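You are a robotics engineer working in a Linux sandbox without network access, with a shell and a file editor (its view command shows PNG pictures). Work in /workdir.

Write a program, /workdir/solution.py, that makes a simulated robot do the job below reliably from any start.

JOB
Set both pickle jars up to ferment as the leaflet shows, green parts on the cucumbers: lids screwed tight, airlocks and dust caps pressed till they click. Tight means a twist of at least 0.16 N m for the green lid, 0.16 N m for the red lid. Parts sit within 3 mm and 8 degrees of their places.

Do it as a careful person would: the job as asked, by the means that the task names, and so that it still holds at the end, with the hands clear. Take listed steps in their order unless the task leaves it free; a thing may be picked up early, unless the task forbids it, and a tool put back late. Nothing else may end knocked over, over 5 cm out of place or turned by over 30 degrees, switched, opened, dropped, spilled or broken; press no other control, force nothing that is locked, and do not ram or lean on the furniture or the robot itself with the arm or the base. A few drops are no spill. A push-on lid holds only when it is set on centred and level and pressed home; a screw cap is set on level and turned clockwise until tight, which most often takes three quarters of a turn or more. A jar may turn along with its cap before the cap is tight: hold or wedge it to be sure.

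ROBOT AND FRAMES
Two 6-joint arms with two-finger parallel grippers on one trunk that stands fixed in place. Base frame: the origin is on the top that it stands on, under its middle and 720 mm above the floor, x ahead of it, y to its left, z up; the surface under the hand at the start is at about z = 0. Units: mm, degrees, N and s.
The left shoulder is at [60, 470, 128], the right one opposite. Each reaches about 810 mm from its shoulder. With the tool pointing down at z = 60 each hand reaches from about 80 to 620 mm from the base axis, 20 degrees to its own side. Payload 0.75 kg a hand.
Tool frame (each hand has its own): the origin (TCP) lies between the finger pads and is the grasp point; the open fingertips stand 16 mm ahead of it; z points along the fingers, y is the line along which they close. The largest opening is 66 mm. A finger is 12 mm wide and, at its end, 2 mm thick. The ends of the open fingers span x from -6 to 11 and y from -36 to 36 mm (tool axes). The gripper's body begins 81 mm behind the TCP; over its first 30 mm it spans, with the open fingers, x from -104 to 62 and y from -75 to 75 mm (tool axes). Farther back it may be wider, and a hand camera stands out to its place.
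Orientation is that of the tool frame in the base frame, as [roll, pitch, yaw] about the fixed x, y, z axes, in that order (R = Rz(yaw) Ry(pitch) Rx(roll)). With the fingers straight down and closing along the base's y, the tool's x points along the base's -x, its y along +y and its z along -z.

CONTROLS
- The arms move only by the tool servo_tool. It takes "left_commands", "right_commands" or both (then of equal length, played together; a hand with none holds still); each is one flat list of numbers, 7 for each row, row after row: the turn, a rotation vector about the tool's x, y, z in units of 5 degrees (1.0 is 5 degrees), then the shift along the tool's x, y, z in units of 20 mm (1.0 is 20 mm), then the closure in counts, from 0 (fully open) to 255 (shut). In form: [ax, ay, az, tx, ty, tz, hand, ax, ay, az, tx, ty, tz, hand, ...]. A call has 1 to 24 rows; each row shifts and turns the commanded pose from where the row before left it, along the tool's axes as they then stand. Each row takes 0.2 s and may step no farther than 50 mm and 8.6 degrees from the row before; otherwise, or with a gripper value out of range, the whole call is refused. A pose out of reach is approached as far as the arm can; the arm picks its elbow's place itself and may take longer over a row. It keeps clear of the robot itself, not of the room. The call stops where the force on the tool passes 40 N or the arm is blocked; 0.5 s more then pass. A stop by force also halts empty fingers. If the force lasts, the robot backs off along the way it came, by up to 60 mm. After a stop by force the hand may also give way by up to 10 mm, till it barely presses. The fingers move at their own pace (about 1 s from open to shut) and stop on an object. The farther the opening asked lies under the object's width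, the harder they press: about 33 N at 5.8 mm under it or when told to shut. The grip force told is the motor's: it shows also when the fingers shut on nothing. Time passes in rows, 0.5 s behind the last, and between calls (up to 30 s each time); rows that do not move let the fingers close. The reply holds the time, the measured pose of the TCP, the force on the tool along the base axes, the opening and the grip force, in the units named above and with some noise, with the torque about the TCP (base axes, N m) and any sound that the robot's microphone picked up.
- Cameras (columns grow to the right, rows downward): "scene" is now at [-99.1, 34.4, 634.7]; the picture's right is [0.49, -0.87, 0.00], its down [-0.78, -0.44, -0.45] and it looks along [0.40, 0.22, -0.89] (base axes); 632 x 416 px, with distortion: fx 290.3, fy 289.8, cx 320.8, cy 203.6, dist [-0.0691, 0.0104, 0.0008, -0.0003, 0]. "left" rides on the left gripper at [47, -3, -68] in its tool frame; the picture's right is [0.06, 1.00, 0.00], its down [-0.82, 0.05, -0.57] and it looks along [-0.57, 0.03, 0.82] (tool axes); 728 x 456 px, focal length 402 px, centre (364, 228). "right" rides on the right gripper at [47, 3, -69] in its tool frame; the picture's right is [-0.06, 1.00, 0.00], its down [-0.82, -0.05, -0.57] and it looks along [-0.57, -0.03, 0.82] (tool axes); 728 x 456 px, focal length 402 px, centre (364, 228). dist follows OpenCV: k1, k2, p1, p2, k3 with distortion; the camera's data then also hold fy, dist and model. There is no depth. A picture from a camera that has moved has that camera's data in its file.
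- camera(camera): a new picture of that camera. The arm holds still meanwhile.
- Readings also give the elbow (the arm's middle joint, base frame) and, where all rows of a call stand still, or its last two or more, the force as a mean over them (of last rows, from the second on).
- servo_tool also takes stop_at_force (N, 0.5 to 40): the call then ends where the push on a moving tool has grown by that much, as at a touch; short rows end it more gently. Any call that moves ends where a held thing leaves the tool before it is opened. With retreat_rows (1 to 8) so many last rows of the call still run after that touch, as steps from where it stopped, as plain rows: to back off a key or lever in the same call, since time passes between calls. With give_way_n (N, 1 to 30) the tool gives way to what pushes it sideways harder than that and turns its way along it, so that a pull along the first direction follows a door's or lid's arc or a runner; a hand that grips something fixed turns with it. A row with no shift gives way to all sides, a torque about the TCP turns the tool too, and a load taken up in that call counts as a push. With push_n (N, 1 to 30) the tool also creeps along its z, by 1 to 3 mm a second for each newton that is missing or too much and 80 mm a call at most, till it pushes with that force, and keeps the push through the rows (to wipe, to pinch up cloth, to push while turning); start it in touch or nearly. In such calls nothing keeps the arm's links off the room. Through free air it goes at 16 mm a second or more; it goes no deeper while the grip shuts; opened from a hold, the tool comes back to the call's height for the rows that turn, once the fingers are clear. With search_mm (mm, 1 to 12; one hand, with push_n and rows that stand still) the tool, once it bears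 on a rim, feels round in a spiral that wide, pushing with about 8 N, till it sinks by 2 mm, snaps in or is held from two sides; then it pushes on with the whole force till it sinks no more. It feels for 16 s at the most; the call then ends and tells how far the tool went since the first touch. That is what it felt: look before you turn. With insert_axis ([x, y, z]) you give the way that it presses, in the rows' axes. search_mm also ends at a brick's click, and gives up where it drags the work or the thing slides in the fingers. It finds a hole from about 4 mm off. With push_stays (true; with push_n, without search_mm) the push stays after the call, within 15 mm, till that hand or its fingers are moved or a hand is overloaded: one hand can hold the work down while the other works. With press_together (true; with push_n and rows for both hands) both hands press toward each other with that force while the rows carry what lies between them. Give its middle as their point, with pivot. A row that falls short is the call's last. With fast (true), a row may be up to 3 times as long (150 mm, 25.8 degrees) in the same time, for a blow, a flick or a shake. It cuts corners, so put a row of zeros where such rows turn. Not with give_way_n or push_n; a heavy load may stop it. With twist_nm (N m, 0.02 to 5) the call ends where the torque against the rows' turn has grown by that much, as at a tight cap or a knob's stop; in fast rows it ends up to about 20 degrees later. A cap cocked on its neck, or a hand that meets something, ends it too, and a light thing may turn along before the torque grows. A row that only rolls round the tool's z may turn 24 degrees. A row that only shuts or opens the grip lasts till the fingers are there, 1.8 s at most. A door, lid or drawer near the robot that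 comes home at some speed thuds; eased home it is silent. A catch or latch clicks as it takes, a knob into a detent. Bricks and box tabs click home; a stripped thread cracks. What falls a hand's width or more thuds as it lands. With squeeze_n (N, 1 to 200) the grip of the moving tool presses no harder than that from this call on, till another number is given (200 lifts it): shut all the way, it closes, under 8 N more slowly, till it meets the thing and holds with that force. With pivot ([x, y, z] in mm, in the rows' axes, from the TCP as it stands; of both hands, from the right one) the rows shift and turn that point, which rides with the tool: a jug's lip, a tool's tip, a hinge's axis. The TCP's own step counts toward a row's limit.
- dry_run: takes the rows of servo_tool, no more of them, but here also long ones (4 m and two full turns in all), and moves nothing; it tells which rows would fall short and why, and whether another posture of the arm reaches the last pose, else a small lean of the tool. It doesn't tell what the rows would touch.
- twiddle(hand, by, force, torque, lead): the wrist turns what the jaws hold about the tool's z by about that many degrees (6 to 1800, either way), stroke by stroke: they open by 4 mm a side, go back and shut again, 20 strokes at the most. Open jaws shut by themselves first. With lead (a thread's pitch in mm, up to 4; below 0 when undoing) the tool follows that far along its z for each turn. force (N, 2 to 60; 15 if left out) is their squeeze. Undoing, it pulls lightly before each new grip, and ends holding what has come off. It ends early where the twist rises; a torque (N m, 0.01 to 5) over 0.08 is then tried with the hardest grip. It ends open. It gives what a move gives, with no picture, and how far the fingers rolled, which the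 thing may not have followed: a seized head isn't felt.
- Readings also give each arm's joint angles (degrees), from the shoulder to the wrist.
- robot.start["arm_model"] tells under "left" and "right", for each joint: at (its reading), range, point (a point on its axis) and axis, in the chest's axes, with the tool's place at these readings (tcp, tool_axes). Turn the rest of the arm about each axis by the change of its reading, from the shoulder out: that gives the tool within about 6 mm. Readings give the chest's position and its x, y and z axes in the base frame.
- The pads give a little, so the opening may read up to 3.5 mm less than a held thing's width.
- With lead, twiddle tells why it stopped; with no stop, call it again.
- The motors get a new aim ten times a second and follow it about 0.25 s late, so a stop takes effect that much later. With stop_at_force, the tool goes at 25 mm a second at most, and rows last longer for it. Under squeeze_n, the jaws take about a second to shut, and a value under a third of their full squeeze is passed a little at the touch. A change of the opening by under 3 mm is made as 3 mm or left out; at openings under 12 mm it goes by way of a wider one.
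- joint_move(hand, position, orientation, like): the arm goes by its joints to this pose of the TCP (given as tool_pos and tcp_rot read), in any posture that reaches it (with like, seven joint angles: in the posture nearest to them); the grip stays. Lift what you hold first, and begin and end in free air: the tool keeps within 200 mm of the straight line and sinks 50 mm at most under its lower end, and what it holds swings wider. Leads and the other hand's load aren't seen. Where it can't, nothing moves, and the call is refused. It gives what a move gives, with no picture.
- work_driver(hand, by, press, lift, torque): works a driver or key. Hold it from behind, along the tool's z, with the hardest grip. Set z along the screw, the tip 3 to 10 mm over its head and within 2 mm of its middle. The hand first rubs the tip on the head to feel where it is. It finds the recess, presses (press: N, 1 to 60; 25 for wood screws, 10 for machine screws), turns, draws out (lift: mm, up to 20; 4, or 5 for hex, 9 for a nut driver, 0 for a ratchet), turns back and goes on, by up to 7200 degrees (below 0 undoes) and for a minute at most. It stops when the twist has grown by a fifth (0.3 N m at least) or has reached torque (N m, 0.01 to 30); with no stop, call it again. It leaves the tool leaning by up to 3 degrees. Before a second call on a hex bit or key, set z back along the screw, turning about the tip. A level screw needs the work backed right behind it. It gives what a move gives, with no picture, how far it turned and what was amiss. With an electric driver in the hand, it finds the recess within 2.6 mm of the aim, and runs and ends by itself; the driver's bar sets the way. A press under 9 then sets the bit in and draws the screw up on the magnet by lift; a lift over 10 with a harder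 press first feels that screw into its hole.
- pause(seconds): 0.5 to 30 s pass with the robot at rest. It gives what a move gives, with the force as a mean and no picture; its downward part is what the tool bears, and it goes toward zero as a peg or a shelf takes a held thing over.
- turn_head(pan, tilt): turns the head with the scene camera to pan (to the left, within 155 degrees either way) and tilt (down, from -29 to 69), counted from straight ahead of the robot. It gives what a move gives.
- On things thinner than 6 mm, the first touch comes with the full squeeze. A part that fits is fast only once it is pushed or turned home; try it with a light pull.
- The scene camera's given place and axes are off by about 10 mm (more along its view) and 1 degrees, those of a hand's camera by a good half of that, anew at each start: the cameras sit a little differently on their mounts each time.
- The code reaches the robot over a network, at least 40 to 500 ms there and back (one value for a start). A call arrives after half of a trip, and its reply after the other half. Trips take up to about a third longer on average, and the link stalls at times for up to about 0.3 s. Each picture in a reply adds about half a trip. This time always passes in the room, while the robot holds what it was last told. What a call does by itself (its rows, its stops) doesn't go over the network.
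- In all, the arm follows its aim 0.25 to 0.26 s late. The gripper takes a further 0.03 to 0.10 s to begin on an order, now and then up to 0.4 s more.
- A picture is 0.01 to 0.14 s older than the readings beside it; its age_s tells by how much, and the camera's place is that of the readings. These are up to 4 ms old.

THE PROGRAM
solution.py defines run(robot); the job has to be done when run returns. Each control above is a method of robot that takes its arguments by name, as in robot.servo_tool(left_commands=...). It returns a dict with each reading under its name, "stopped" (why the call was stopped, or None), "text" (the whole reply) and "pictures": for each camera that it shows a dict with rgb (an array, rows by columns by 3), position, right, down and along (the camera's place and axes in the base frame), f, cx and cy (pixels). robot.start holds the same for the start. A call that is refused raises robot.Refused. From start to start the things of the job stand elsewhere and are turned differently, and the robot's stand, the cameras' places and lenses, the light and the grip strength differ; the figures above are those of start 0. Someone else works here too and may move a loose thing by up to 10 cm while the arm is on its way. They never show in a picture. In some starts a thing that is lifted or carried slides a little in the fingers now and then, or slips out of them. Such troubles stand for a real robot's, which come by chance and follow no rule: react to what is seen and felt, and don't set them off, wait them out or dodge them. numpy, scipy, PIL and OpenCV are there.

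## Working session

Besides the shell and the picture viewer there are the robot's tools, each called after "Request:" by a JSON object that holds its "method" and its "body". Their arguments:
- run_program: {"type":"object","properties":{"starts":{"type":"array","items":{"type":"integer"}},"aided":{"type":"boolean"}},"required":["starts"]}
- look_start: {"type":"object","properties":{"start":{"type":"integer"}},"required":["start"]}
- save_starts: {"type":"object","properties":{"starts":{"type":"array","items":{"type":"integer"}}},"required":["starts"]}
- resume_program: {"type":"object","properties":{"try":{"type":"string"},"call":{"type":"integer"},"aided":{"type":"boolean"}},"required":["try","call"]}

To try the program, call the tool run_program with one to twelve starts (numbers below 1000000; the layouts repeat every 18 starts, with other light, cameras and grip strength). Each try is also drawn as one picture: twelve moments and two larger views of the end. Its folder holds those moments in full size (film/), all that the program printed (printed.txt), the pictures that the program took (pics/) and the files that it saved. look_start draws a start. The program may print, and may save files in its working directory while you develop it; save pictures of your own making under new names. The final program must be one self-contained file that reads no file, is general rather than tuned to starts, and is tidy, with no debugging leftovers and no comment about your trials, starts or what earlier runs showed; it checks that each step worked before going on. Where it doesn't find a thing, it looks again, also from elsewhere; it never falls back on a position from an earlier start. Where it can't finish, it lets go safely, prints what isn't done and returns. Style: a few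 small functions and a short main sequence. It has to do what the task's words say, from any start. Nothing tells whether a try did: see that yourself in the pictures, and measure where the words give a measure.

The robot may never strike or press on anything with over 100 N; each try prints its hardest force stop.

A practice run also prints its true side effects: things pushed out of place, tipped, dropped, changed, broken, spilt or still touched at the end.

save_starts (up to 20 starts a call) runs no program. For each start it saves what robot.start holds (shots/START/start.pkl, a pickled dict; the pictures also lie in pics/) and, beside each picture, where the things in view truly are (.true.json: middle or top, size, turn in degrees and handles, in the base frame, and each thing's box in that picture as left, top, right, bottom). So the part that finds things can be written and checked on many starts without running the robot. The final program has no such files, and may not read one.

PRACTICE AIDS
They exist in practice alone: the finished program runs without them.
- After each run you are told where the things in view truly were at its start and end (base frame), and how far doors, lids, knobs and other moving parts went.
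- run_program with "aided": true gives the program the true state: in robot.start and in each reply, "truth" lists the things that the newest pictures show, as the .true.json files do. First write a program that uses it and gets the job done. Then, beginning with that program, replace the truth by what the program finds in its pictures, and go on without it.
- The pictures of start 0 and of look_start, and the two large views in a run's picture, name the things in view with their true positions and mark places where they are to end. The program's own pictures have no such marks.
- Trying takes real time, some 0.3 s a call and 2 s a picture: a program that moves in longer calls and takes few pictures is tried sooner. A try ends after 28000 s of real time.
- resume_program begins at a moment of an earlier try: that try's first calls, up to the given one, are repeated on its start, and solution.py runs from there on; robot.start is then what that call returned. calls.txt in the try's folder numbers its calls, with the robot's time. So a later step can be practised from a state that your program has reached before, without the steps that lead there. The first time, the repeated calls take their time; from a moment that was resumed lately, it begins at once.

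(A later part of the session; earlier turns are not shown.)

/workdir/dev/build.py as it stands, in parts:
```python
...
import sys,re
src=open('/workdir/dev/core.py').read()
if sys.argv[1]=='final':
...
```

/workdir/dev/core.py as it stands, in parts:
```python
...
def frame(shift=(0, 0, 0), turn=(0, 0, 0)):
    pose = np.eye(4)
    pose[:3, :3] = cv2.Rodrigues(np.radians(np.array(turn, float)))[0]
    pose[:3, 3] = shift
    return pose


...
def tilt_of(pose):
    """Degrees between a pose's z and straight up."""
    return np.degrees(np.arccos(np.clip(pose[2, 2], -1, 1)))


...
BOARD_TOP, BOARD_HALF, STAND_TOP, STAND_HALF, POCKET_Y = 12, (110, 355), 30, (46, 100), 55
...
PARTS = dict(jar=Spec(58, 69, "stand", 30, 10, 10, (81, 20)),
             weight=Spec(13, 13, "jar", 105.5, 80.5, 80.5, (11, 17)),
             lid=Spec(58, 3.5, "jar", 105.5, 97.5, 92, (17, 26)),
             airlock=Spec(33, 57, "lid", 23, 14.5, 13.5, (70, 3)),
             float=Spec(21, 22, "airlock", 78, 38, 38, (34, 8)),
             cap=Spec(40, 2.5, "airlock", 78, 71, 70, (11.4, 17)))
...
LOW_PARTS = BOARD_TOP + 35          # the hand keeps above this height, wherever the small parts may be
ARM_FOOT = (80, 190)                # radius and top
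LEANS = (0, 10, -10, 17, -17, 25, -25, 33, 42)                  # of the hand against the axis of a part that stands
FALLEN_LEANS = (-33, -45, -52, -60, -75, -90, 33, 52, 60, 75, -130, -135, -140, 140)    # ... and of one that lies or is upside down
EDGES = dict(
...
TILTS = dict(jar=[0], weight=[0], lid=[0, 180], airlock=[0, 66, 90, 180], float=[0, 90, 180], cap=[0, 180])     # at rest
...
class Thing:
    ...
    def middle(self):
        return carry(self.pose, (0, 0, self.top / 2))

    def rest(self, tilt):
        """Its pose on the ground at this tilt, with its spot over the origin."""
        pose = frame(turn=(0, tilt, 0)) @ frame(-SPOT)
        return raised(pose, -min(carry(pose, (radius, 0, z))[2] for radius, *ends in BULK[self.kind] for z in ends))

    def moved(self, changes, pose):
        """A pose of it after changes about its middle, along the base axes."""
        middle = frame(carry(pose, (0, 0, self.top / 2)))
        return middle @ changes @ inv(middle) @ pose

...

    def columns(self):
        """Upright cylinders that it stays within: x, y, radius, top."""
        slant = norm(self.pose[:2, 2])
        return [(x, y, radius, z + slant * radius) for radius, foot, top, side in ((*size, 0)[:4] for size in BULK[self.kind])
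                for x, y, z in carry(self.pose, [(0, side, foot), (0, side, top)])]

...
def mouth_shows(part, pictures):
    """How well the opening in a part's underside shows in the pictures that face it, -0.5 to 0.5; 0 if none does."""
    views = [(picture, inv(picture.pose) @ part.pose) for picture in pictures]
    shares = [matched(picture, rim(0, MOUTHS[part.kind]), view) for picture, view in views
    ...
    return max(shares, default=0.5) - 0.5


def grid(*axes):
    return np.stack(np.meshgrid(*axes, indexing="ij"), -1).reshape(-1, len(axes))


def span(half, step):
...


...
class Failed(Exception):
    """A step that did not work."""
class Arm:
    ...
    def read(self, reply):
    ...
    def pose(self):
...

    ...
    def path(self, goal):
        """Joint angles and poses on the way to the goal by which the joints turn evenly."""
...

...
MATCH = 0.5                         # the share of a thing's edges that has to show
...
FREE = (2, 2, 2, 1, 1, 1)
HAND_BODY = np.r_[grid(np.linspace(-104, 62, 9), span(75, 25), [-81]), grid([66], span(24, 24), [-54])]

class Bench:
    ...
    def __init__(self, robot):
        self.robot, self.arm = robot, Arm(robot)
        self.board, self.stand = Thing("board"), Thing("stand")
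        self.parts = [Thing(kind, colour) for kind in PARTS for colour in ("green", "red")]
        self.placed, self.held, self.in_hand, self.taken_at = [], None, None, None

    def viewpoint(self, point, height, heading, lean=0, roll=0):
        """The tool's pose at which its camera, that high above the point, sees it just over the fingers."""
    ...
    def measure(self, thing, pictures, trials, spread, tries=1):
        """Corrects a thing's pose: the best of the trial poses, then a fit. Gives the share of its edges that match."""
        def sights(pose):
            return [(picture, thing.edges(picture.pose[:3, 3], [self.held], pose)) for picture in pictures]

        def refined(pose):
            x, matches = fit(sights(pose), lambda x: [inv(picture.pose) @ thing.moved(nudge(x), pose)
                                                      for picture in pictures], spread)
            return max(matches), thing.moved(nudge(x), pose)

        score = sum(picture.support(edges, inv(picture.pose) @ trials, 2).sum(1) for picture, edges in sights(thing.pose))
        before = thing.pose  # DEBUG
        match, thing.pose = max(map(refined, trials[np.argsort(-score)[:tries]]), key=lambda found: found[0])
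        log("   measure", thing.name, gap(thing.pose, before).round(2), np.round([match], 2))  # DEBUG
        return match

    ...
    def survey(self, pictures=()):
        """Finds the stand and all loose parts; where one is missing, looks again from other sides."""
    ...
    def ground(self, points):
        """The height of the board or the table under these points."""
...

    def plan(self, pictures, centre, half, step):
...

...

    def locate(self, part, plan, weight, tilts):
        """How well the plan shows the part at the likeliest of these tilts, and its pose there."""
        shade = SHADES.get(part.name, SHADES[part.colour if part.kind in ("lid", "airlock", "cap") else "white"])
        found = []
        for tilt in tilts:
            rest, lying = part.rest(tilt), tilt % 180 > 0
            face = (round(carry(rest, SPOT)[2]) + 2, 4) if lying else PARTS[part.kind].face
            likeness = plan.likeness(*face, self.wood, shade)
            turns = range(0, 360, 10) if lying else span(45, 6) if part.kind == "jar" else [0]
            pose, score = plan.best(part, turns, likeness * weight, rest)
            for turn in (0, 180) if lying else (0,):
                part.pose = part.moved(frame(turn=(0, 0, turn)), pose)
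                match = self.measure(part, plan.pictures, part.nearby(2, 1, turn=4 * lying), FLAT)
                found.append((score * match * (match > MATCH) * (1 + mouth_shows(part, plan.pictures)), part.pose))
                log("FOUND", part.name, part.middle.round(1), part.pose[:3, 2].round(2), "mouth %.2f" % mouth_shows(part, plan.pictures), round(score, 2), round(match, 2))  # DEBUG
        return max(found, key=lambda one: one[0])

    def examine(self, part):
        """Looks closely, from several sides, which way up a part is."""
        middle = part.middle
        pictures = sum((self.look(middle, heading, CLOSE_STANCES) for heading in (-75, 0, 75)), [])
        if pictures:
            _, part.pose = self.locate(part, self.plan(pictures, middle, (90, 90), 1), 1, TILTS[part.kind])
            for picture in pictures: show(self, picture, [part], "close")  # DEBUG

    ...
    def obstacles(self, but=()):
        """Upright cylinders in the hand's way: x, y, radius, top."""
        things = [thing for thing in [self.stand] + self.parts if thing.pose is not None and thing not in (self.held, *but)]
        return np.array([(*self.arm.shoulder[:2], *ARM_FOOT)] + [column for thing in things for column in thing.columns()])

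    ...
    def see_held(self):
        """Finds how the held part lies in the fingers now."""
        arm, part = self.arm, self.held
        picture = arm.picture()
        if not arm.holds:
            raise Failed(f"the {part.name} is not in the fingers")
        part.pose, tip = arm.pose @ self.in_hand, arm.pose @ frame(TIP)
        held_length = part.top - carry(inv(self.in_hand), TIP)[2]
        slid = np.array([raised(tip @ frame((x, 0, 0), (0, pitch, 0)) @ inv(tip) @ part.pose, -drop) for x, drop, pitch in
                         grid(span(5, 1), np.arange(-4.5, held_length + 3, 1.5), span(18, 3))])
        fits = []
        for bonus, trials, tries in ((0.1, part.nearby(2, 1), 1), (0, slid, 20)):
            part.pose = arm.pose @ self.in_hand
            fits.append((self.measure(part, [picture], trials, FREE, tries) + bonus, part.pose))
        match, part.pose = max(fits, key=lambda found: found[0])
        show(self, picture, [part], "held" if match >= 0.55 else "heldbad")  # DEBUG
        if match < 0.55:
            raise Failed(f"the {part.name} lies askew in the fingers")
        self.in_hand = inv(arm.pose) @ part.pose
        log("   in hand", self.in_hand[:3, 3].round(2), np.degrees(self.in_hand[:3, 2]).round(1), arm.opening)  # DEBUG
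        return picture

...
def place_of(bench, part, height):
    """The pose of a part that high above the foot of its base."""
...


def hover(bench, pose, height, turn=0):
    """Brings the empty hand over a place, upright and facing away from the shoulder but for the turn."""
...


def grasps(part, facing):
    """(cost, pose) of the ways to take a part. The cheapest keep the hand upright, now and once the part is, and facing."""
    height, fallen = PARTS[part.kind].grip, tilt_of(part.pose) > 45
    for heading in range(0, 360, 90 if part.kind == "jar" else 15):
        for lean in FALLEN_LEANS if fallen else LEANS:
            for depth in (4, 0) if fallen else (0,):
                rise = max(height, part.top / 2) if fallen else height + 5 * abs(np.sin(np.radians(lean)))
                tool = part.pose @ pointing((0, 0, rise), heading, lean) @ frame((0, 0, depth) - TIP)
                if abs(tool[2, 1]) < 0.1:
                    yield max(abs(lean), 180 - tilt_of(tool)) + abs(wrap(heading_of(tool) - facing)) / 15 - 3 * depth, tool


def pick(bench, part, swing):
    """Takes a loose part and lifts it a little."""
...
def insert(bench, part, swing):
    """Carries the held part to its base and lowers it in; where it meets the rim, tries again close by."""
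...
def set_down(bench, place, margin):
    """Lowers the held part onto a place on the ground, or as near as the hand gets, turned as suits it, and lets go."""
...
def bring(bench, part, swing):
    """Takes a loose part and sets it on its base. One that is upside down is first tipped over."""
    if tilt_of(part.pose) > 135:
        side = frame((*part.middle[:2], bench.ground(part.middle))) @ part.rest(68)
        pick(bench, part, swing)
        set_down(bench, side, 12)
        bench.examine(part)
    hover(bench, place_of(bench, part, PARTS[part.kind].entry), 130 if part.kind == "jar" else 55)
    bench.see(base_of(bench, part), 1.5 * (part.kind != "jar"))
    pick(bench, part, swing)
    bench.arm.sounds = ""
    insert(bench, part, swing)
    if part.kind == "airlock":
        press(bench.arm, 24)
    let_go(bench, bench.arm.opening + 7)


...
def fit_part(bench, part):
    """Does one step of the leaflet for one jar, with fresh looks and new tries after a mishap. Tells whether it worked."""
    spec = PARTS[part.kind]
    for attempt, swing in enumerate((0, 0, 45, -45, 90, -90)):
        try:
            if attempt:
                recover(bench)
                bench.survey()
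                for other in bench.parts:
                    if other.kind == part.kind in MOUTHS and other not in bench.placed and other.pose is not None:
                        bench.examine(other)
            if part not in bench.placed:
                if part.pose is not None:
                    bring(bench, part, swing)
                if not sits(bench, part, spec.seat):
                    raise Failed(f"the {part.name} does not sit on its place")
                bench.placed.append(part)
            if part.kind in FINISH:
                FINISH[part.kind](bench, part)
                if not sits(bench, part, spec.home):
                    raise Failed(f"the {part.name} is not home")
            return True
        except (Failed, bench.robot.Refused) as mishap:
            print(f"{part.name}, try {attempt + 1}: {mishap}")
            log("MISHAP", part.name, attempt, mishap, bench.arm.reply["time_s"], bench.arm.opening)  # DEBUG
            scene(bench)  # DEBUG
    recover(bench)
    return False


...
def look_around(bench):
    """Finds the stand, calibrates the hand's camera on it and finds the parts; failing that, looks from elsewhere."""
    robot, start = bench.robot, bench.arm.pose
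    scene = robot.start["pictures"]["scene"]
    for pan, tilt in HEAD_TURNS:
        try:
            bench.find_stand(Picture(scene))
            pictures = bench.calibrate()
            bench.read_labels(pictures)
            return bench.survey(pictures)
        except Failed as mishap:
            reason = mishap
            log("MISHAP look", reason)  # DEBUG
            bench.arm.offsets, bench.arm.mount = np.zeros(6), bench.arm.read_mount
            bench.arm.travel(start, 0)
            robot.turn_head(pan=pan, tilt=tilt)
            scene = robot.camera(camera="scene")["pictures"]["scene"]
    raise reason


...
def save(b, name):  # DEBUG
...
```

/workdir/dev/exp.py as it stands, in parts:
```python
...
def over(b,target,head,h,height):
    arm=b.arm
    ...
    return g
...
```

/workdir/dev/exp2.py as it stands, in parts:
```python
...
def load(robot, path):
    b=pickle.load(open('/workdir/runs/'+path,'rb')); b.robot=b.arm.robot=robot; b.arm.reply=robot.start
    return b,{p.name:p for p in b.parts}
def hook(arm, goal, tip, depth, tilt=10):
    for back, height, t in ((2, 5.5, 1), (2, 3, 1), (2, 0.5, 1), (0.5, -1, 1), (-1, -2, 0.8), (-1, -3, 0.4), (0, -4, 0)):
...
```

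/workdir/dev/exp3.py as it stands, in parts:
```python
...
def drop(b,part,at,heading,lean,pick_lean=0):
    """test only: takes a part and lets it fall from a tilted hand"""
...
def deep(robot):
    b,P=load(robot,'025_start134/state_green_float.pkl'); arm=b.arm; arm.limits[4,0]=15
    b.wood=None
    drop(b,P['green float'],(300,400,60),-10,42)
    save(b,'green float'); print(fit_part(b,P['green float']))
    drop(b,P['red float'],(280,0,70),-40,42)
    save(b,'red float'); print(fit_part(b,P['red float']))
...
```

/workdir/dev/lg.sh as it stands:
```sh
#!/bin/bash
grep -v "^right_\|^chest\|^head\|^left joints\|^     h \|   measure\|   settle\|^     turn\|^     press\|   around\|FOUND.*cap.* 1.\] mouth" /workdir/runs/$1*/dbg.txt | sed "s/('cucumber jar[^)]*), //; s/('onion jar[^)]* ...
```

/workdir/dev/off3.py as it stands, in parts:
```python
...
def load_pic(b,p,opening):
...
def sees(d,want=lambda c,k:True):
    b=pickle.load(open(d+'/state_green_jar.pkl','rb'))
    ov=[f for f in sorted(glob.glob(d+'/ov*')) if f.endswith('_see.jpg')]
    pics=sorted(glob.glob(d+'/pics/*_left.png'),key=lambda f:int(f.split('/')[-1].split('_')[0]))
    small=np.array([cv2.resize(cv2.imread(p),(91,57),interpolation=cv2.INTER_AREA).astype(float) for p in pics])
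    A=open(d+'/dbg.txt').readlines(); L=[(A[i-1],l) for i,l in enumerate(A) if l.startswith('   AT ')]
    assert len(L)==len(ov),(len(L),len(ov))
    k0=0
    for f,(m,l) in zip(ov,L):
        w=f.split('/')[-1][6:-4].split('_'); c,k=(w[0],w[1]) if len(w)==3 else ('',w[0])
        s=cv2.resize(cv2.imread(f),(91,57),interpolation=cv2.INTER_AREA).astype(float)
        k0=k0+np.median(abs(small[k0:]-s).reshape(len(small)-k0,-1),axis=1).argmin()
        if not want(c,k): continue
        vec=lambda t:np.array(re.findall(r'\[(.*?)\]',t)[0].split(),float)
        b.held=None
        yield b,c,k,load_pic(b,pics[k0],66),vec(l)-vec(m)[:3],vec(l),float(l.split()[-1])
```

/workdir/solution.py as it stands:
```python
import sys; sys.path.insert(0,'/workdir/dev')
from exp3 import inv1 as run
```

View /tmp/m.png

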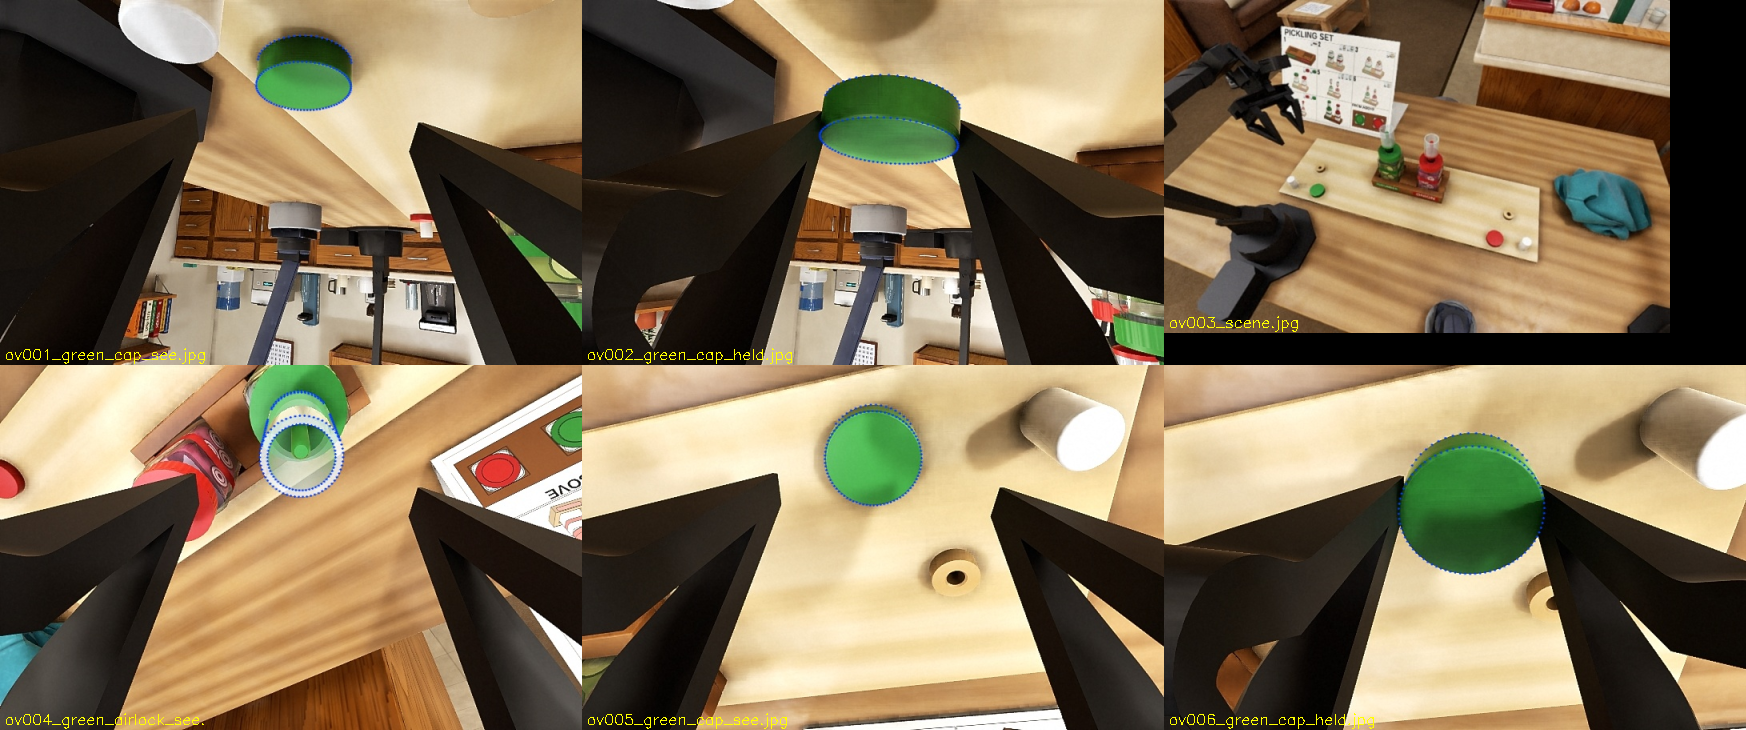

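Request:
{"method": "resume_program", "body": {"try": "025_start134", "call": 579, "aided": true}}

```text
start 134: the program ran to its end; ended at 1322 s after 431 calls; force stops 1, the hardest at 46 N; side effects: none; picture: runs/038_start134/film.png
truly, at the start (base frame, mm): cucumber jar middle [320.0, 365.0, 65.0], turned -90.0 degrees; pickle weight middle [225.0, 255.0, 24.0], turned -90.0 degrees; airlock float middle [220.0, 503.0, 29.0], turned -90.0 degrees; onion jar middle [320.0, 5.0, 65.0], turned -90.0 degrees; pickle weight middle [225.0, 115.0, 24.0], turned -90.0 degrees; airlock float middle [220.0, -133.0, 29.0], turned -90.0 degrees; green lid middle [226.0, 345.0, 24.0], turned -90.0 degrees; green airlock middle [295.0, 460.0, 51.0], turned -90.0 degrees; green dust cap middle [220.0, 433.0, 18.0], turned -90.0 degrees; red lid middle [226.0, 25.0, 24.0], turned -90.0 degrees; red airlock middle [295.0, -90.0, 51.0], turned -90.0 degrees; red dust cap middle [220.0, -63.0, 18.0], turned -90.0 degrees; teal gym shorts middle [409.0, -324.0, 34.0], its own corners (two of the hem, then the upper outer ends) [[363.0, -314.0, 1.0], [372.0, -443.0, 1.0], [476.0, -442.0, 5.0], [502.0, -294.0, 2.0]], the middle of its top edge [429.0, -400.0, 1.0], 18% lying open; jar stand middle [330.0, 185.0, 27.0], turned -90.0 degrees; pickling leaflet middle [576.0, 518.0, 133.0], turned -92.0 degrees; pickling board middle [300.0, 185.0, 11.0], turned -90.0 degrees
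truly, at the end (base frame, mm): cucumber jar middle [328.0, 241.0, 75.0], turned -93.0 degrees; airlock float middle [219.0, 503.0, 29.0], turned -85.0 degrees; onion jar middle [327.0, 131.0, 75.0], turned -93.0 degrees; airlock float middle [220.0, -133.0, 29.0], turned -90.0 degrees; green lid middle [328.0, 241.0, 126.0], turned 111.0 degrees; green airlock middle [328.0, 241.0, 166.0], turned -131.0 degrees; green dust cap middle [230.0, 377.0, 33.0], turned -54.0 degrees; red lid middle [327.0, 131.0, 126.0], turned 163.0 degrees; red airlock middle [327.0, 131.0, 166.0], turned -81.0 degrees; red dust cap middle [219.0, -63.0, 18.0], turned -90.0 degrees; teal gym shorts middle [409.0, -324.0, 34.0], its own corners (two of the hem, then the upper outer ends) [[363.0, -314.0, 1.0], [372.0, -443.0, 1.0], [476.0, -442.0, 5.0], [502.0, -294.0, 2.0]], the middle of its top edge [429.0, -400.0, 1.0], 18% lying open; pickling board middle [299.0, 185.0, 11.0], turned -90.0 degrees; jar stand middle [328.0, 186.0, 27.0], turned -90.0 degrees; pickling leaflet middle [576.0, 518.0, 133.0], turned -92.0 degrees
green cap, try 1: the green cap is not where it should be
green cap, try 2: the hand finds no way to get there
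green cap, try 3: stopped in row 1 (left hand): the force on the tool passed its limit at 46 N (the readings are from after the stop); the commanded pose is now the measured one
green cap, try 4: the hand finds no way to get there
green cap, try 5: the hand finds no way to get there
green cap, try 6: the green cap is not where it should be
False
```

```bash
cd /workdir && dev/lg.sh 038 170 | grep -v "FOUND.*\(float\|red\)" | sed "s/SCENE.*green dust cap/SCENE cap/" | cut -c1-170 | head -60;  grep SCENE runs/038*/dbg.txt | grep -o "green dust cap[^)]*"; cd runs/038*; ls ov* | tr '\n' ' '
```

```text
PICK green cap heading -120.0 tilt 42.0 own 42.0 room 11.0
   AT green cap [223.37 435.5   11.38] 0.74
  gripped 39.5 30.7 [-1.   0.1  1.9  0.8  1.   1.3]
   in hand [ 6.32  0.3  21.7 ] [-38.4  -1.4 -42.5] 39.4
DROPPED green cap
    SCENE [('pickle weight', [328, 241, 114], 0), ('airlock float', [220, 503, 29], 0), ('pickle weight', [327, 131, 114], 0), ('airlock float', [220, -133, 29], 0), ('gr
=== STEP green cap time 744.8
   AT green airlock [332.86 241.35 127.41] 0.93
PICK green cap heading -15.0 tilt 0.0 own 0.0 room 12.0
   AT green cap [220.19 440.87  11.75] 0.05
MISHAP green cap 0 the green cap is not where it should be 756.1 66.0
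    SCENE [('airlock float', [220, 503, 29], 0), ('airlock float', [220, -133, 29], 0), ('green lid', [328, 241, 126], 0), ('green airlock', [328, 241, 166], 0), ('green 
FOUND green cap [306.6 419.9  16.8] [-0. -0. -1.] mouth 0.50 0.64 0.98
MISHAP green cap 1 the hand finds no way to get there 822.1 66.0
    SCENE cap', [304, 419, 18], 180), ('red
FOUND green cap [306.8 420.2  17.3] [ 0.  0. -1.] mouth 0.50 0.62 0.95
PICK green cap heading 30.0 tilt 40.0 own 140.0 room 67.0
   AT green cap [308.33 421.69  22.2 ] 0.87
      STOP stopped in row 1 (left hand): the force on the tool passed its limit at 46 N (the readings are from after the stop); the commanded pose is now the measured one
MISHAP green cap 2 stopped in row 1 (left hand): the force on the tool passed its limit at 46 N (the readings are from after the stop); the commanded pose is now the meas
    SCENE [('airlock float', [220, 503, 29], 0), ('airlock float', [220, -133, 29], 0), ('green lid', [328, 241, 126], 0), ('green airlock', [328, 241, 166], 0), ('green 
FOUND green cap [292.1 428.2  17.2] [ 0.  0. -1.] mouth 0.50 0.61 0.95
PICK green cap heading -15.0 tilt 40.0 own 140.0 room 32.0
   AT green cap [294.37 427.64  22.73] 0.87
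  gripped 38.6 31.2 [ 3.6 -1.9  2.8 -0.4 -0.9  0.3]
   in hand [ 8.1  -0.09 14.5 ] [-35.9  -0.   44.6] 38.6
FOUND green cap [279.2 394.3  16.7] [ 0. -0. -1.] mouth 0.50 0.64 0.99
   AT green airlock [332.42 241.15 127.38] 0.92
MISHAP green cap 3 the hand finds no way to get there 1047.9 65.6
    SCENE [('airlock float', [219, 503, 29], 0), ('airlock float', [220, -133, 29], 0), ('green lid', [328, 241, 126], 0), ('green airlock', [328, 241, 166], 0), ('green 
FOUND green cap [279.8 393.6  17.2] [-0. -0. -1.] mouth 0.50 0.69 0.99
PICK green cap heading 75.0 tilt 40.0 own 140.0 room 11.0
   AT green cap [279.68 396.25  23.08] 0.91
  gripped 38.9 31.2 [-0.6  0.1 -0.9 -0.1  0.3 -0. ]
   in hand [ 7.91 -0.11 10.34] [-37.   -0.2  43.7] 38.9
FOUND green cap [241.3 379.1  16.7] [-0. -0. -1.] mouth 0.50 0.65 0.98
   AT green airlock [332.01 241.17 127.6 ] 0.92
MISHAP green cap 4 the hand finds no way to get there 1180.7 65.9
    SCENE [('airlock float', [219, 503, 29], 0), ('airlock float', [220, -133, 29], 0), ('green lid', [328, 241, 126], 0), ('green airlock', [328, 241, 166], 0), ('green 
FOUND green cap [241.7 378.1  17.2] [ 0. -0. -1.] mouth 0.50 0.68 0.97
PICK green cap heading -120.0 tilt 40.0 own 140.0 room 20.0
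   AT green cap [241.6  375.28  22.62] 0.94
  gripped 38.7 30.5 [ 0.4  0.9  1.3  0.2 -0.1  0.2]
   in hand [ 7.36 -0.04 11.29] [-36.9   0.1  43.8] 38.7
FOUND green cap [233.9 379.7  17.5] [-0.  0. -1.] mouth -0.17 0.25 0.3
   AT green airlock [332.41 241.16 127.42] 0.91
PICK green cap heading -120.0 tilt 0.0 own 0.0 room 41.0
   AT green cap [230.75 374.91  11.76] 0.22
MISHAP green cap 5 the green cap is not where it should be 1316.2 65.7
    SCENE [('airlock float', [219, 503, 29], 0), ('airlock float', [220, -133, 29], 0), ('green lid', [328, 241, 126], 0), ('green airlock', [328, 241, 166], 0), ('green 
green dust cap', [304, 419, 18], 180
green dust cap', [304, 419, 18], 180
green dust cap', [304, 419, 18], 180
green dust cap', [289, 427, 18], 180
green dust cap', [277, 393, 18], 180
green dust cap', [239, 378, 18], 180
green dust cap', [230, 377, 33], 69
ov001_green_cap_see.jpg ov002_green_cap_held.jpg ov003_scene.jpg ov004_green_airlock_see.jpg ov005_green_cap_see.jpg ov006_scene.jpg ov007_green_cap_close.jpg ov008_green_cap_close.jpg ov009_green_cap_close.jpg ov010_red_cap_close.jpg ov011_red_cap_close.jpg ov012_red_cap_close.jpg ov013_scene.jpg ov014_green_cap_close.jpg ov015_green_cap_close.jpg ov016_green_cap_close.jpg ov017_red_cap_close.jpg ov018_red_cap_close.jpg ov019_red_cap_close.jpg ov020_green_cap_see.jpg ov021_scene.jpg ov022_green_cap_close.jpg ov023_green_cap_close.jpg ov024_green_cap_close.jpg ov025_red_cap_close.jpg ov026_red_cap_close.jpg ov027_red_cap_close.jpg ov028_green_cap_see.jpg ov029_green_cap_held.jpg ov030_green_cap_close.jpg ov031_green_cap_close.jpg ov032_green_cap_close.jpg ov033_green_airlock_see.jpg ov034_scene.jpg ov035_green_cap_close.jpg ov036_green_cap_close.jpg ov037_green_cap_close.jpg ov038_red_cap_close.jpg ov039_red_cap_close.jpg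 ov040_red_cap_close.jpg ov041_green_cap_see.jpg ov042_green_cap_held.jpg ov043_green_cap_close.jpg ov044_green_cap_close.jpg ov045_green_cap_close.jpg ov046_green_airlock_see.jpg ov047_scene.jpg ov048_green_cap_close.jpg ov049_green_cap_close.jpg ov050_green_cap_close.jpg ov051_red_cap_close.jpg ov052_red_cap_close.jpg ov053_red_cap_close.jpg ov054_green_cap_see.jpg ov055_green_cap_held.jpg ov056_green_cap_close.jpg ov057_green_cap_close.jpg ov058_green_cap_close.jpg ov059_green_airlock_see.jpg ov060_green_cap_see.jpg ov061_scene.jpg 
```

```bash
cd /workdir && python - <<'EOF'
s=open('dev/core.py').read()
old=s[s.index('    """Takes a loose part and sets it on its base. One'):s.index('    hover(bench, place_of(bench, part, PARTS[part.kind].entry), 130')]
new='''    """Takes a loose part and sets it on its base. One that is upside down is only tipped over."""
    if tilt_of(part.pose) > 135:
        tipped = frame((*part.middle[:2], bench.ground(part.middle))) @ part.rest(48)
        pick(bench, part, swing)
        set_down(bench, tipped, 12)
        raise Failed(f"the {part.name} was upside down")
'''
s=s.replace(old,new)
s=s.replace("for depth in (4, 0) if fallen else (0,):","for depth in (4, 0, -2) if fallen else (0,):")
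s=s.replace("HAND_BODY = np.r_[grid(np.linspace(-104, 62, 9), span(75, 25), [-81]), grid([66], span(24, 24), [-54])]",
"""HAND_BODY = np.r_[grid(np.linspace(-104, 62, 9), span(75, 25), [-81]), grid([66], span(24, 24), [-54]),
                  grid(span(45, 45), span(45, 45), [-130, -180, -230])]""")
s=s.replace("ARM_FOOT = (80, 190)                # radius and top\n","ARM_FOOT, SOCKET = (80, 190), (13, BOARD_TOP + 11)      # radius and top; the airlocks stand in sockets at first\n")
s=s.replace('''        self.placed, self.held, self.in_hand, self.taken_at = [], None, None, None
''','''        self.placed, self.held, self.in_hand, self.taken_at = [], None, None, None
        self.fixtures, self.wood = [(*self.arm.shoulder[:2], *ARM_FOOT)], None
''')
s=s.replace("return np.array([(*self.arm.shoulder[:2], *ARM_FOOT)] + [column","return np.array(self.fixtures + [column")
s=s.replace('''            return bench.survey(pictures)
''','''            bench.survey(pictures)
            bench.fixtures += [(*part.pose[:2, 3], *SOCKET) for part in bench.parts
                               if part.kind == "airlock" and part.pose is not None]
            return
''')
s=s.replace("enumerate((0, 0, 45, -45, 90, -90))","enumerate((0, 0, 0, 45, -45, 90, -90, 0))")
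open('dev/core.py','w').write(s)
s=open('dev/exp2.py').read()
s=s.replace("b.arm.reply=robot.start\n","b.arm.reply=robot.start\n    if not hasattr(b,'fixtures'): b.fixtures=[(*b.arm.shoulder[:2],*ARM_FOOT),(298,461,*SOCKET),(298,-90,*SOCKET)]\n")
open('dev/exp2.py','w').write(s)
EOF
python - <<'EOF'
import sys,pickle; sys.path.insert(0,'/workdir/dev')
import core
b=pickle.load(open('/workdir/runs/025_start134/state_green_float.pkl','rb')); print(b.arm.wrist)
EOF
```

```text
[-4.35869548e-02 -7.98342307e-02 -1.99713524e+02]
```

Request:
{"method": "resume_program", "body": {"try": "025_start134", "call": 579, "aided": true}}

```text
start 134: the program ran to its end; ended at 1470 s after 533 calls; force stops 0; side effects: none; picture: runs/039_start134/film.png
truly, at the start (base frame, mm): cucumber jar middle [320.0, 365.0, 65.0], turned -90.0 degrees; pickle weight middle [225.0, 255.0, 24.0], turned -90.0 degrees; airlock float middle [220.0, 503.0, 29.0], turned -90.0 degrees; onion jar middle [320.0, 5.0, 65.0], turned -90.0 degrees; pickle weight middle [225.0, 115.0, 24.0], turned -90.0 degrees; airlock float middle [220.0, -133.0, 29.0], turned -90.0 degrees; green lid middle [226.0, 345.0, 24.0], turned -90.0 degrees; green airlock middle [295.0, 460.0, 51.0], turned -90.0 degrees; green dust cap middle [220.0, 433.0, 18.0], turned -90.0 degrees; red lid middle [226.0, 25.0, 24.0], turned -90.0 degrees; red airlock middle [295.0, -90.0, 51.0], turned -90.0 degrees; red dust cap middle [220.0, -63.0, 18.0], turned -90.0 degrees; teal gym shorts middle [409.0, -324.0, 34.0], its own corners (two of the hem, then the upper outer ends) [[363.0, -314.0, 1.0], [372.0, -443.0, 1.0], [476.0, -442.0, 5.0], [502.0, -294.0, 2.0]], the middle of its top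 edge [429.0, -400.0, 1.0], 18% lying open; jar stand middle [330.0, 185.0, 27.0], turned -90.0 degrees; pickling leaflet middle [576.0, 518.0, 133.0], turned -92.0 degrees; pickling board middle [300.0, 185.0, 11.0], turned -90.0 degrees
truly, at the end (base frame, mm): cucumber jar middle [328.0, 241.0, 75.0], turned -93.0 degrees; airlock float middle [220.0, 503.0, 29.0], turned -85.0 degrees; onion jar middle [328.0, 131.0, 75.0], turned -93.0 degrees; airlock float middle [220.0, -133.0, 29.0], turned -90.0 degrees; green lid middle [328.0, 241.0, 126.0], turned 111.0 degrees; green airlock middle [328.0, 241.0, 166.0], turned -131.0 degrees; green dust cap middle [309.0, 435.0, 23.0], turned -134.0 degrees; red lid middle [328.0, 131.0, 126.0], turned 163.0 degrees; red airlock middle [328.0, 131.0, 166.0], turned -81.0 degrees; red dust cap middle [220.0, -63.0, 18.0], turned -90.0 degrees; teal gym shorts middle [409.0, -324.0, 34.0], its own corners (two of the hem, then the upper outer ends) [[363.0, -314.0, 1.0], [372.0, -443.0, 1.0], [476.0, -442.0, 5.0], [502.0, -294.0, 2.0]], the middle of its top edge [429.0, -400.0, 1.0], 18% lying open; jar stand middle [328.0, 186.0, 27.0], turned -90.0 degrees; pickling leaflet middle [576.0, 518.0, 133.0], turned -92.0 degrees; pickling board middle [300.0, 185.0, 11.0], turned -90.0 degrees
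green cap, try 1: the green cap is not where it should be
green cap, try 2: the hand finds no way to get there
green cap, try 3: the hand finds no way to get there
green cap, try 4: the hand finds no way to get there
green cap, try 5: the hand finds no way to get there
green cap, try 6: the green cap was upside down
green cap, try 7: the green cap is not where it should be
green cap, try 8: the green cap is not where it should be
False
```

```bash
cd /workdir && dev/lg.sh 039 170 | grep -v "FOUND.*\(float\|red\)\|SCENE" | cut -c1-130 | sed -n '5,60p';  grep SCENE runs/039*/dbg.txt | grep -o "green dust cap[^)]*"; cd runs/039*; python ../../dev/mont.py /tmp/m.png 3 0.8 $(ls ov*green_cap* | tail -6)
```

```text
DROPPED green cap
=== STEP green cap time 742.1
   AT green airlock [332.95 241.27 127.51] 0.92
PICK green cap heading -15.0 tilt 0.0 own 0.0 room 12.0
   AT green cap [217.52 428.49  11.76] 0.04
MISHAP green cap 0 the green cap is not where it should be 753.6 66.0
FOUND green cap [308.1 418.5  16.7] [-0. -0. -1.] mouth 0.50 0.64 0.99
PICK green cap heading -90.0 tilt 45.0 own 135.0 room 13.0
   AT green cap [308.5  420.23  21.7 ] 0.85
  gripped 38.7 31.0 [-0.6  0.1 -0.6 -0.1  0.4  0.3]
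   in hand [-3.69 -0.12 12.03] [40.6  0.6 40.4] 38.7
MISHAP green cap 1 the hand finds no way to get there 839.7 38.7
   in hand [-5.15  0.06 14.06] [40.9  0.6 40.1] 38.7
FOUND green cap [309.1 422.6  17. ] [-0. -0. -1.] mouth 0.50 0.63 0.92
PICK green cap heading -90.0 tilt 45.0 own 135.0 room 13.0
   AT green cap [309.22 424.67  22.25] 0.86
  gripped 38.8 30.5 [-0.5 -1.4 -0.9 -0.3  0.4  0.2]
   in hand [-2.89  0.08 11.92] [40.7  0.4 40.4] 38.8
MISHAP green cap 2 the hand finds no way to get there 947.3 38.8
   in hand [-4.11  0.2  13.56] [41.   0.4 40. ] 38.8
FOUND green cap [310.2 426.3  17. ] [ 0.  0. -1.] mouth 0.50 0.62 0.98
PICK green cap heading 60.0 tilt 40.0 own 140.0 room 10.0
   AT green cap [309.6  424.71  23.01] 0.78
  gripped 38.7 30.6 [ 0.4  0.3 -0.8  0.2 -0.1  0.1]
   in hand [-2.01 -0.12 11.67] [37.2  0.2 43.6] 38.7
MISHAP green cap 3 the hand finds no way to get there 1055.4 38.7
   in hand [-1.93 -0.14 11.52] [37.2  0.1 43.5] 38.7
FOUND green cap [309.7 426.4  17.7] [ 0. -0. -1.] mouth 0.50 0.61 0.98
PICK green cap heading -90.0 tilt 40.0 own 140.0 room 17.0
   AT green cap [309.81 427.8   22.34] 0.85
  gripped 39.7 31.0 [-1.  -0.1 -0.5  0.1  0.4 -0.2]
   in hand [-3.08  0.07 10.58] [36.7  0.2 44. ] 39.7
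MISHAP green cap 4 the hand finds no way to get there 1172.3 39.7
   in hand [-2.94  0.03 10.33] [36.8  0.2 43.9] 39.7
FOUND green cap [311.7 428.6  17.1] [-0. -0. -1.] mouth 0.50 0.62 0.92
PICK green cap heading 90.0 tilt 40.0 own 140.0 room 14.0
   AT green cap [311.2  430.54  21.95] 0.9
  gripped 38.9 31.2 [-1.6 -0.1 -1.  -0.1 -0.1  0. ]
   in hand [ 8.96 -0.1   9.71] [-36.9   0.   43.8] 38.9
MISHAP green cap 5 the green cap was upside down 1314.5 65.9
FOUND green cap [310.8 432.5  17.6] [ 0. -0. -1.] mouth -0.12 0.37 0.4
   AT green airlock [332.66 241.24 127.24] 0.93
PICK green cap heading -90.0 tilt 0.0 own 0.0 room 15.0
   AT green cap [311.19 434.55  11.94] 0.35
MISHAP green cap 6 the green cap is not where it should be 1389.1 65.9
FOUND green cap [311.3 432.3  17.5] [ 0. -0. -1.] mouth -0.05 0.37 0.41
   AT green airlock [332.52 241.31 127.23] 0.93
PICK green cap heading -30.0 tilt 0.0 own 0.0 room 16.0
   AT green cap [312.48 436.14  11.74] 0.36
MISHAP green cap 7 the green cap is not where it should be 1464.3 65.9
green dust cap', [306, 418, 18], 180
green dust cap', [306, 418, 18], 180
green dust cap', [306, 418, 47], 180
green dust cap', [306, 424, 46], 180
green dust cap', [308, 425, 48], 180
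green dust cap', [308, 426, 47], 180
green dust cap', [309, 435, 23], 16
green dust cap', [309, 435, 23], 16
green dust cap', [309, 435, 23], 16
```

View /tmp/m.png

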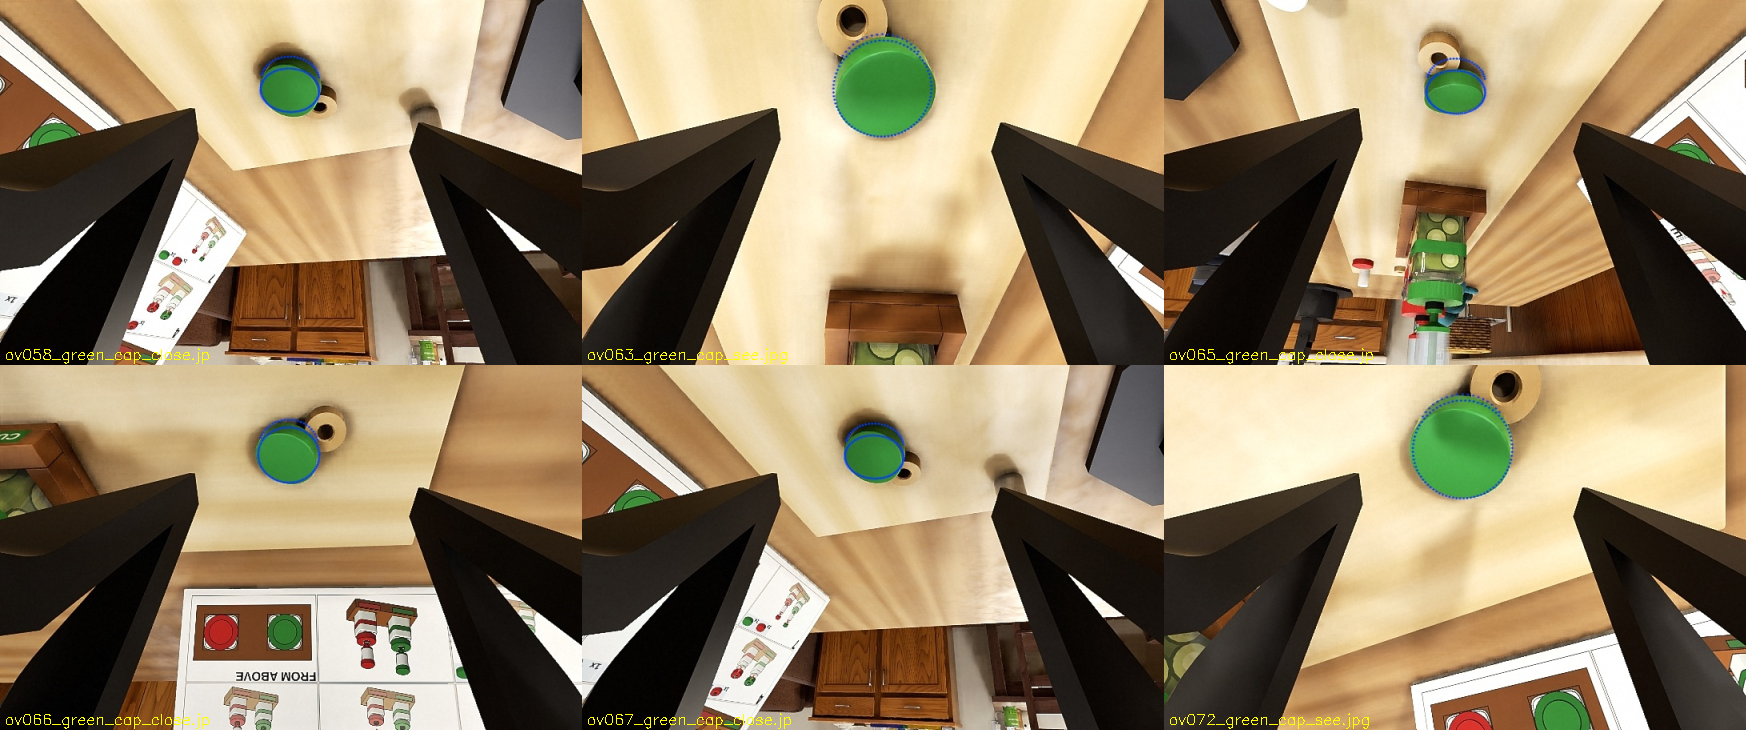

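```bash
cd /workdir && python - <<'EOF'
s=open('dev/core.py').read()
s=s.replace("33, 52, 60, 75, -130, -135, -140, 140)","33, 52, 60, 75, 135, 140)")
s=s.replace('''    def columns(self):''','''    def propped(self):
        """Poses that it may have with one edge on something else."""
        changes = grid(span(24, 8), span(24, 8), span(4, 2), span(4, 2), range(0, 12, 3))
        return self.moved(np.array([frame(shift, (x, y, 0)) for x, y, *shift in changes]), self.pose)

    def columns(self):''')
s=s.replace('''    def locate(self, part, plan, weight, tilts):''','''    def locate(self, part, plan, weight, tilts, close=False):''')
s=s.replace('''                found.append((score * match * (match > MATCH) * (1 + mouth_shows(part, plan.pictures)), part.pose))
''','''                if close and match < 0.75:
                    flat, match = part.pose, max(match, self.measure(part, plan.pictures, part.propped(), FREE, 5) - 0.15)
                found.append((score * match * (match > MATCH) * (1 + mouth_shows(part, plan.pictures)), part.pose))
''')
s=s.replace('''                if close and match < 0.75:
                    flat, match = part.pose, max(match, self.measure(part, plan.pictures, part.propped(), FREE, 5) - 0.15)
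''','''                if close and match < 0.75:
                    fits = (match, part.pose), (self.measure(part, plan.pictures, part.propped(), FREE, 5) - 0.15, part.pose)
                    match, part.pose = best_of(fits)
''')
s=s.replace("1, TILTS[part.kind])","1, TILTS[part.kind], True)")
s=s.replace('''def grid(*axes):''','''def best_of(pairs):
    """Of pairs of a rating and a thing, the one rated highest."""
    return max(pairs, key=lambda pair: pair[0])


def grid(*axes):''')
s=s.replace("max(found, key=lambda one: one[0])","best_of(found)")
s=s.replace("max(fits, key=lambda found: found[0])","best_of(fits)")
s=s.replace("max(map(refined, trials[np.argsort(-score)[:tries]]), key=lambda found: found[0])","best_of(map(refined, trials[np.argsort(-score)[:tries]]))")
open('dev/core.py','w').write(s)
EOF
cat > /tmp/ex.py <<'EOF'
"""offline examine: uses the pictures behind consecutive *_close overlays"""
import sys,time; sys.path.insert(0,'/workdir/dev')
from off3 import *
import itertools
def closes(d):
    ov=sorted(glob.glob(d+'/ov*'))
    pics=sorted(glob.glob(d+'/pics/*_left.png'),key=lambda f:int(f.split('/')[-1].split('_')[0]))
    small=np.array([cv2.resize(cv2.imread(p),(91,57),interpolation=cv2.INTER_AREA).astype(float) for p in pics]); k0=0
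    for key,g in itertools.groupby(ov,key=lambda f:f.split('/')[-1][6:-4]):
        if not key.endswith('close'): continue
        out=[]
        for f in g:
            s=cv2.resize(cv2.imread(f),(91,57),interpolation=cv2.INTER_AREA).astype(float)
            k0=k0+np.median(abs(small[k0:]-s).reshape(len(small)-k0,-1),axis=1).argmin(); out.append(pics[k0]); k0+=1
        yield key[:-6].replace('_',' '),out
for d,st,where in (('039','green_cap',{'green cap':(309,428),'red cap':(222,-63)}),('038','green_cap',{'green cap':(270,400),'red cap':(222,-63)}),('035','green_airlock',{'green airlock':(260,425),'red airlock':(298,-90)}),('033','green_float',{'green float':(303,417),'red float':(255,-70)}),('031','green_float',{'green float':(285,400),'red float':(255,-70)})):
    d=glob.glob('/workdir/runs/'+d+'*')[0]
    b=pickle.load(open(d+f'/state_{st}.pkl','rb')); 
    if getattr(b,'wood',None) is None: b.wood=pickle.load(open('/workdir/runs/033_start134/state_red_float.pkl','rb')).wood
    P={p.name:p for p in b.parts}
    for name,pics in closes(d):
        pp=[load_pic(b,p,66) for p in pics]; part=P[name]; t=time.time()
        r,part.pose=b.locate(part,b.plan(pp,np.r_[where[name],20],(90,90),1),1,TILTS[part.kind],True)
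        print(d[-12:],name,len(pp),round(r,2),part.middle.round(1),round(tilt_of(part.pose)),part.pose[:3,2].round(2),round(time.time()-t,1))
EOF
python /tmp/ex.py
```

```text
039_start134 green cap 3 0.96 [308.1 418.5  16.7] 180 [-0. -0. -1.] 0.2
039_start134 red cap 3 0.65 [223.  -63.1  17.8] 0 [0. 0. 1.] 1.2
039_start134 green cap 3 0.85 [309.1 422.6  16.9] 180 [-0. -0. -1.] 0.2
039_start134 red cap 3 0.66 [222.7 -63.   18.1] 0 [0. 0. 1.] 1.2
039_start134 green cap 3 0.68 [310.4 426.6  17. ] 180 [-0. -0. -1.] 0.2
039_start134 red cap 3 0.65 [222.5 -63.3  17.8] 0 [-0.  0.  1.] 1.1
039_start134 green cap 3 0.89 [309.7 426.4  17.7] 180 [ 0. -0. -1.] 0.2
039_start134 red cap 3 0.67 [222.4 -62.9  18.1] 0 [-0. -0.  1.] 1.1
039_start134 green cap 3 0.85 [311.7 428.6  17.1] 180 [-0. -0. -1.] 0.2
039_start134 red cap 3 0.67 [222.4 -63.3  18.2] 0 [-0.  0.  1.] 1.1
039_start134 green cap 3 0.43 [310.8 435.1  21.4] 16 [ 0.13 -0.24  0.96] 1.9
039_start134 red cap 3 0.66 [222.4 -63.5  18. ] 0 [-0.  0.  1.] 1.2
039_start134 green cap 3 0.4 [311.4 435.3  21.1] 16 [ 0.14 -0.25  0.96] 1.9
039_start134 red cap 3 0.66 [222.7 -63.   18. ] 0 [-0.  0.  1.] 1.1
038_start134 green cap 3 0.94 [306.6 419.9  16.8] 180 [-0. -0. -1.] 0.2
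038_start134 red cap 3 0.66 [222.8 -63.1  18.2] 0 [-0.  0.  1.] 1.2
038_start134 green cap 3 0.88 [306.8 420.2  17.3] 180 [ 0.  0. -1.] 0.2
038_start134 red cap 3 0.66 [222.8 -63.   18.1] 0 [-0.  0.  1.] 1.0
038_start134 green cap 3 0.87 [292.1 428.2  17.2] 180 [ 0.  0. -1.] 0.1
038_start134 red cap 3 0.66 [222.5 -63.5  18.3] 0 [-0.  0.  1.] 1.2
038_start134 green cap 3 0.94 [279.2 394.3  16.7] 180 [ 0. -0. -1.] 0.2
038_start134 green cap 3 1.01 [279.8 393.6  17.2] 180 [-0. -0. -1.] 0.2
038_start134 red cap 3 0.66 [222.5 -63.5  18.1] 0 [-0.  0.  1.] 1.1
038_start134 green cap 3 0.93 [241.4 379.7  17.2] 180 [-0. -0. -1.] 0.2
038_start134 green cap 3 0.98 [241.7 378.1  17.2] 180 [ 0. -0. -1.] 0.2
038_start134 red cap 3 0.67 [223.  -62.7  17.8] 0 [-0.  0.  1.] 1.1
038_start134 green cap 3 0.0 [235.6 381.8  27.4] 34 [-0.4  -0.39  0.83] 1.9
035_start134 green airlock 3 0.39 [261.  424.   31.9] 66 [-0.91 -0.03  0.41] 13.9
035_start134 red airlock 1 0.46 [298.6 -91.3  51.2] 0 [ 0. -0.  1.] 8.8
033_start134 green float 3 0.41 [302.2 418.1  23.1] 90 [-0.99  0.17  0.  ] 3.3
033_start134 red float 1 0.52 [ 222.9 -135.    28.8] 0 [0. 0. 1.] 2.4
033_start134 red float 3 0.7 [288.5   3.3  28.9] 0 [ 0. -0.  1.] 4.0
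031_start134 green float 3 0.6 [285.2 399.   23.1] 90 [-0.99 -0.13  0.  ] 3.3
031_start134 red float 1 0.59 [ 223.2 -134.8   28.8] 0 [-0. -0.  1.] 2.2
031_start134 red float 3 0.66 [285.7  -4.6  29.1] 0 [-0.  0.  1.] 4.0
```

```bash
cd /workdir && cat >> dev/exp3.py <<'EOF'
def inv2(robot):
    b,P=load(robot,'025_start134/state_green_float.pkl'); arm=b.arm; arm.limits[4,0]=15
    drop(b,P['green float'],(330,370,95),100,-90,42)
    save(b,'green float'); print(fit_part(b,P['green float']))
    drop(b,P['green cap'],(310,400,105),100,-75,42)
    save(b,'green cap'); print(fit_part(b,P['green cap']))
EOF
sed -i 's/import .* as run/import inv2 as run/' solution.py
```

```text
(no output)
```

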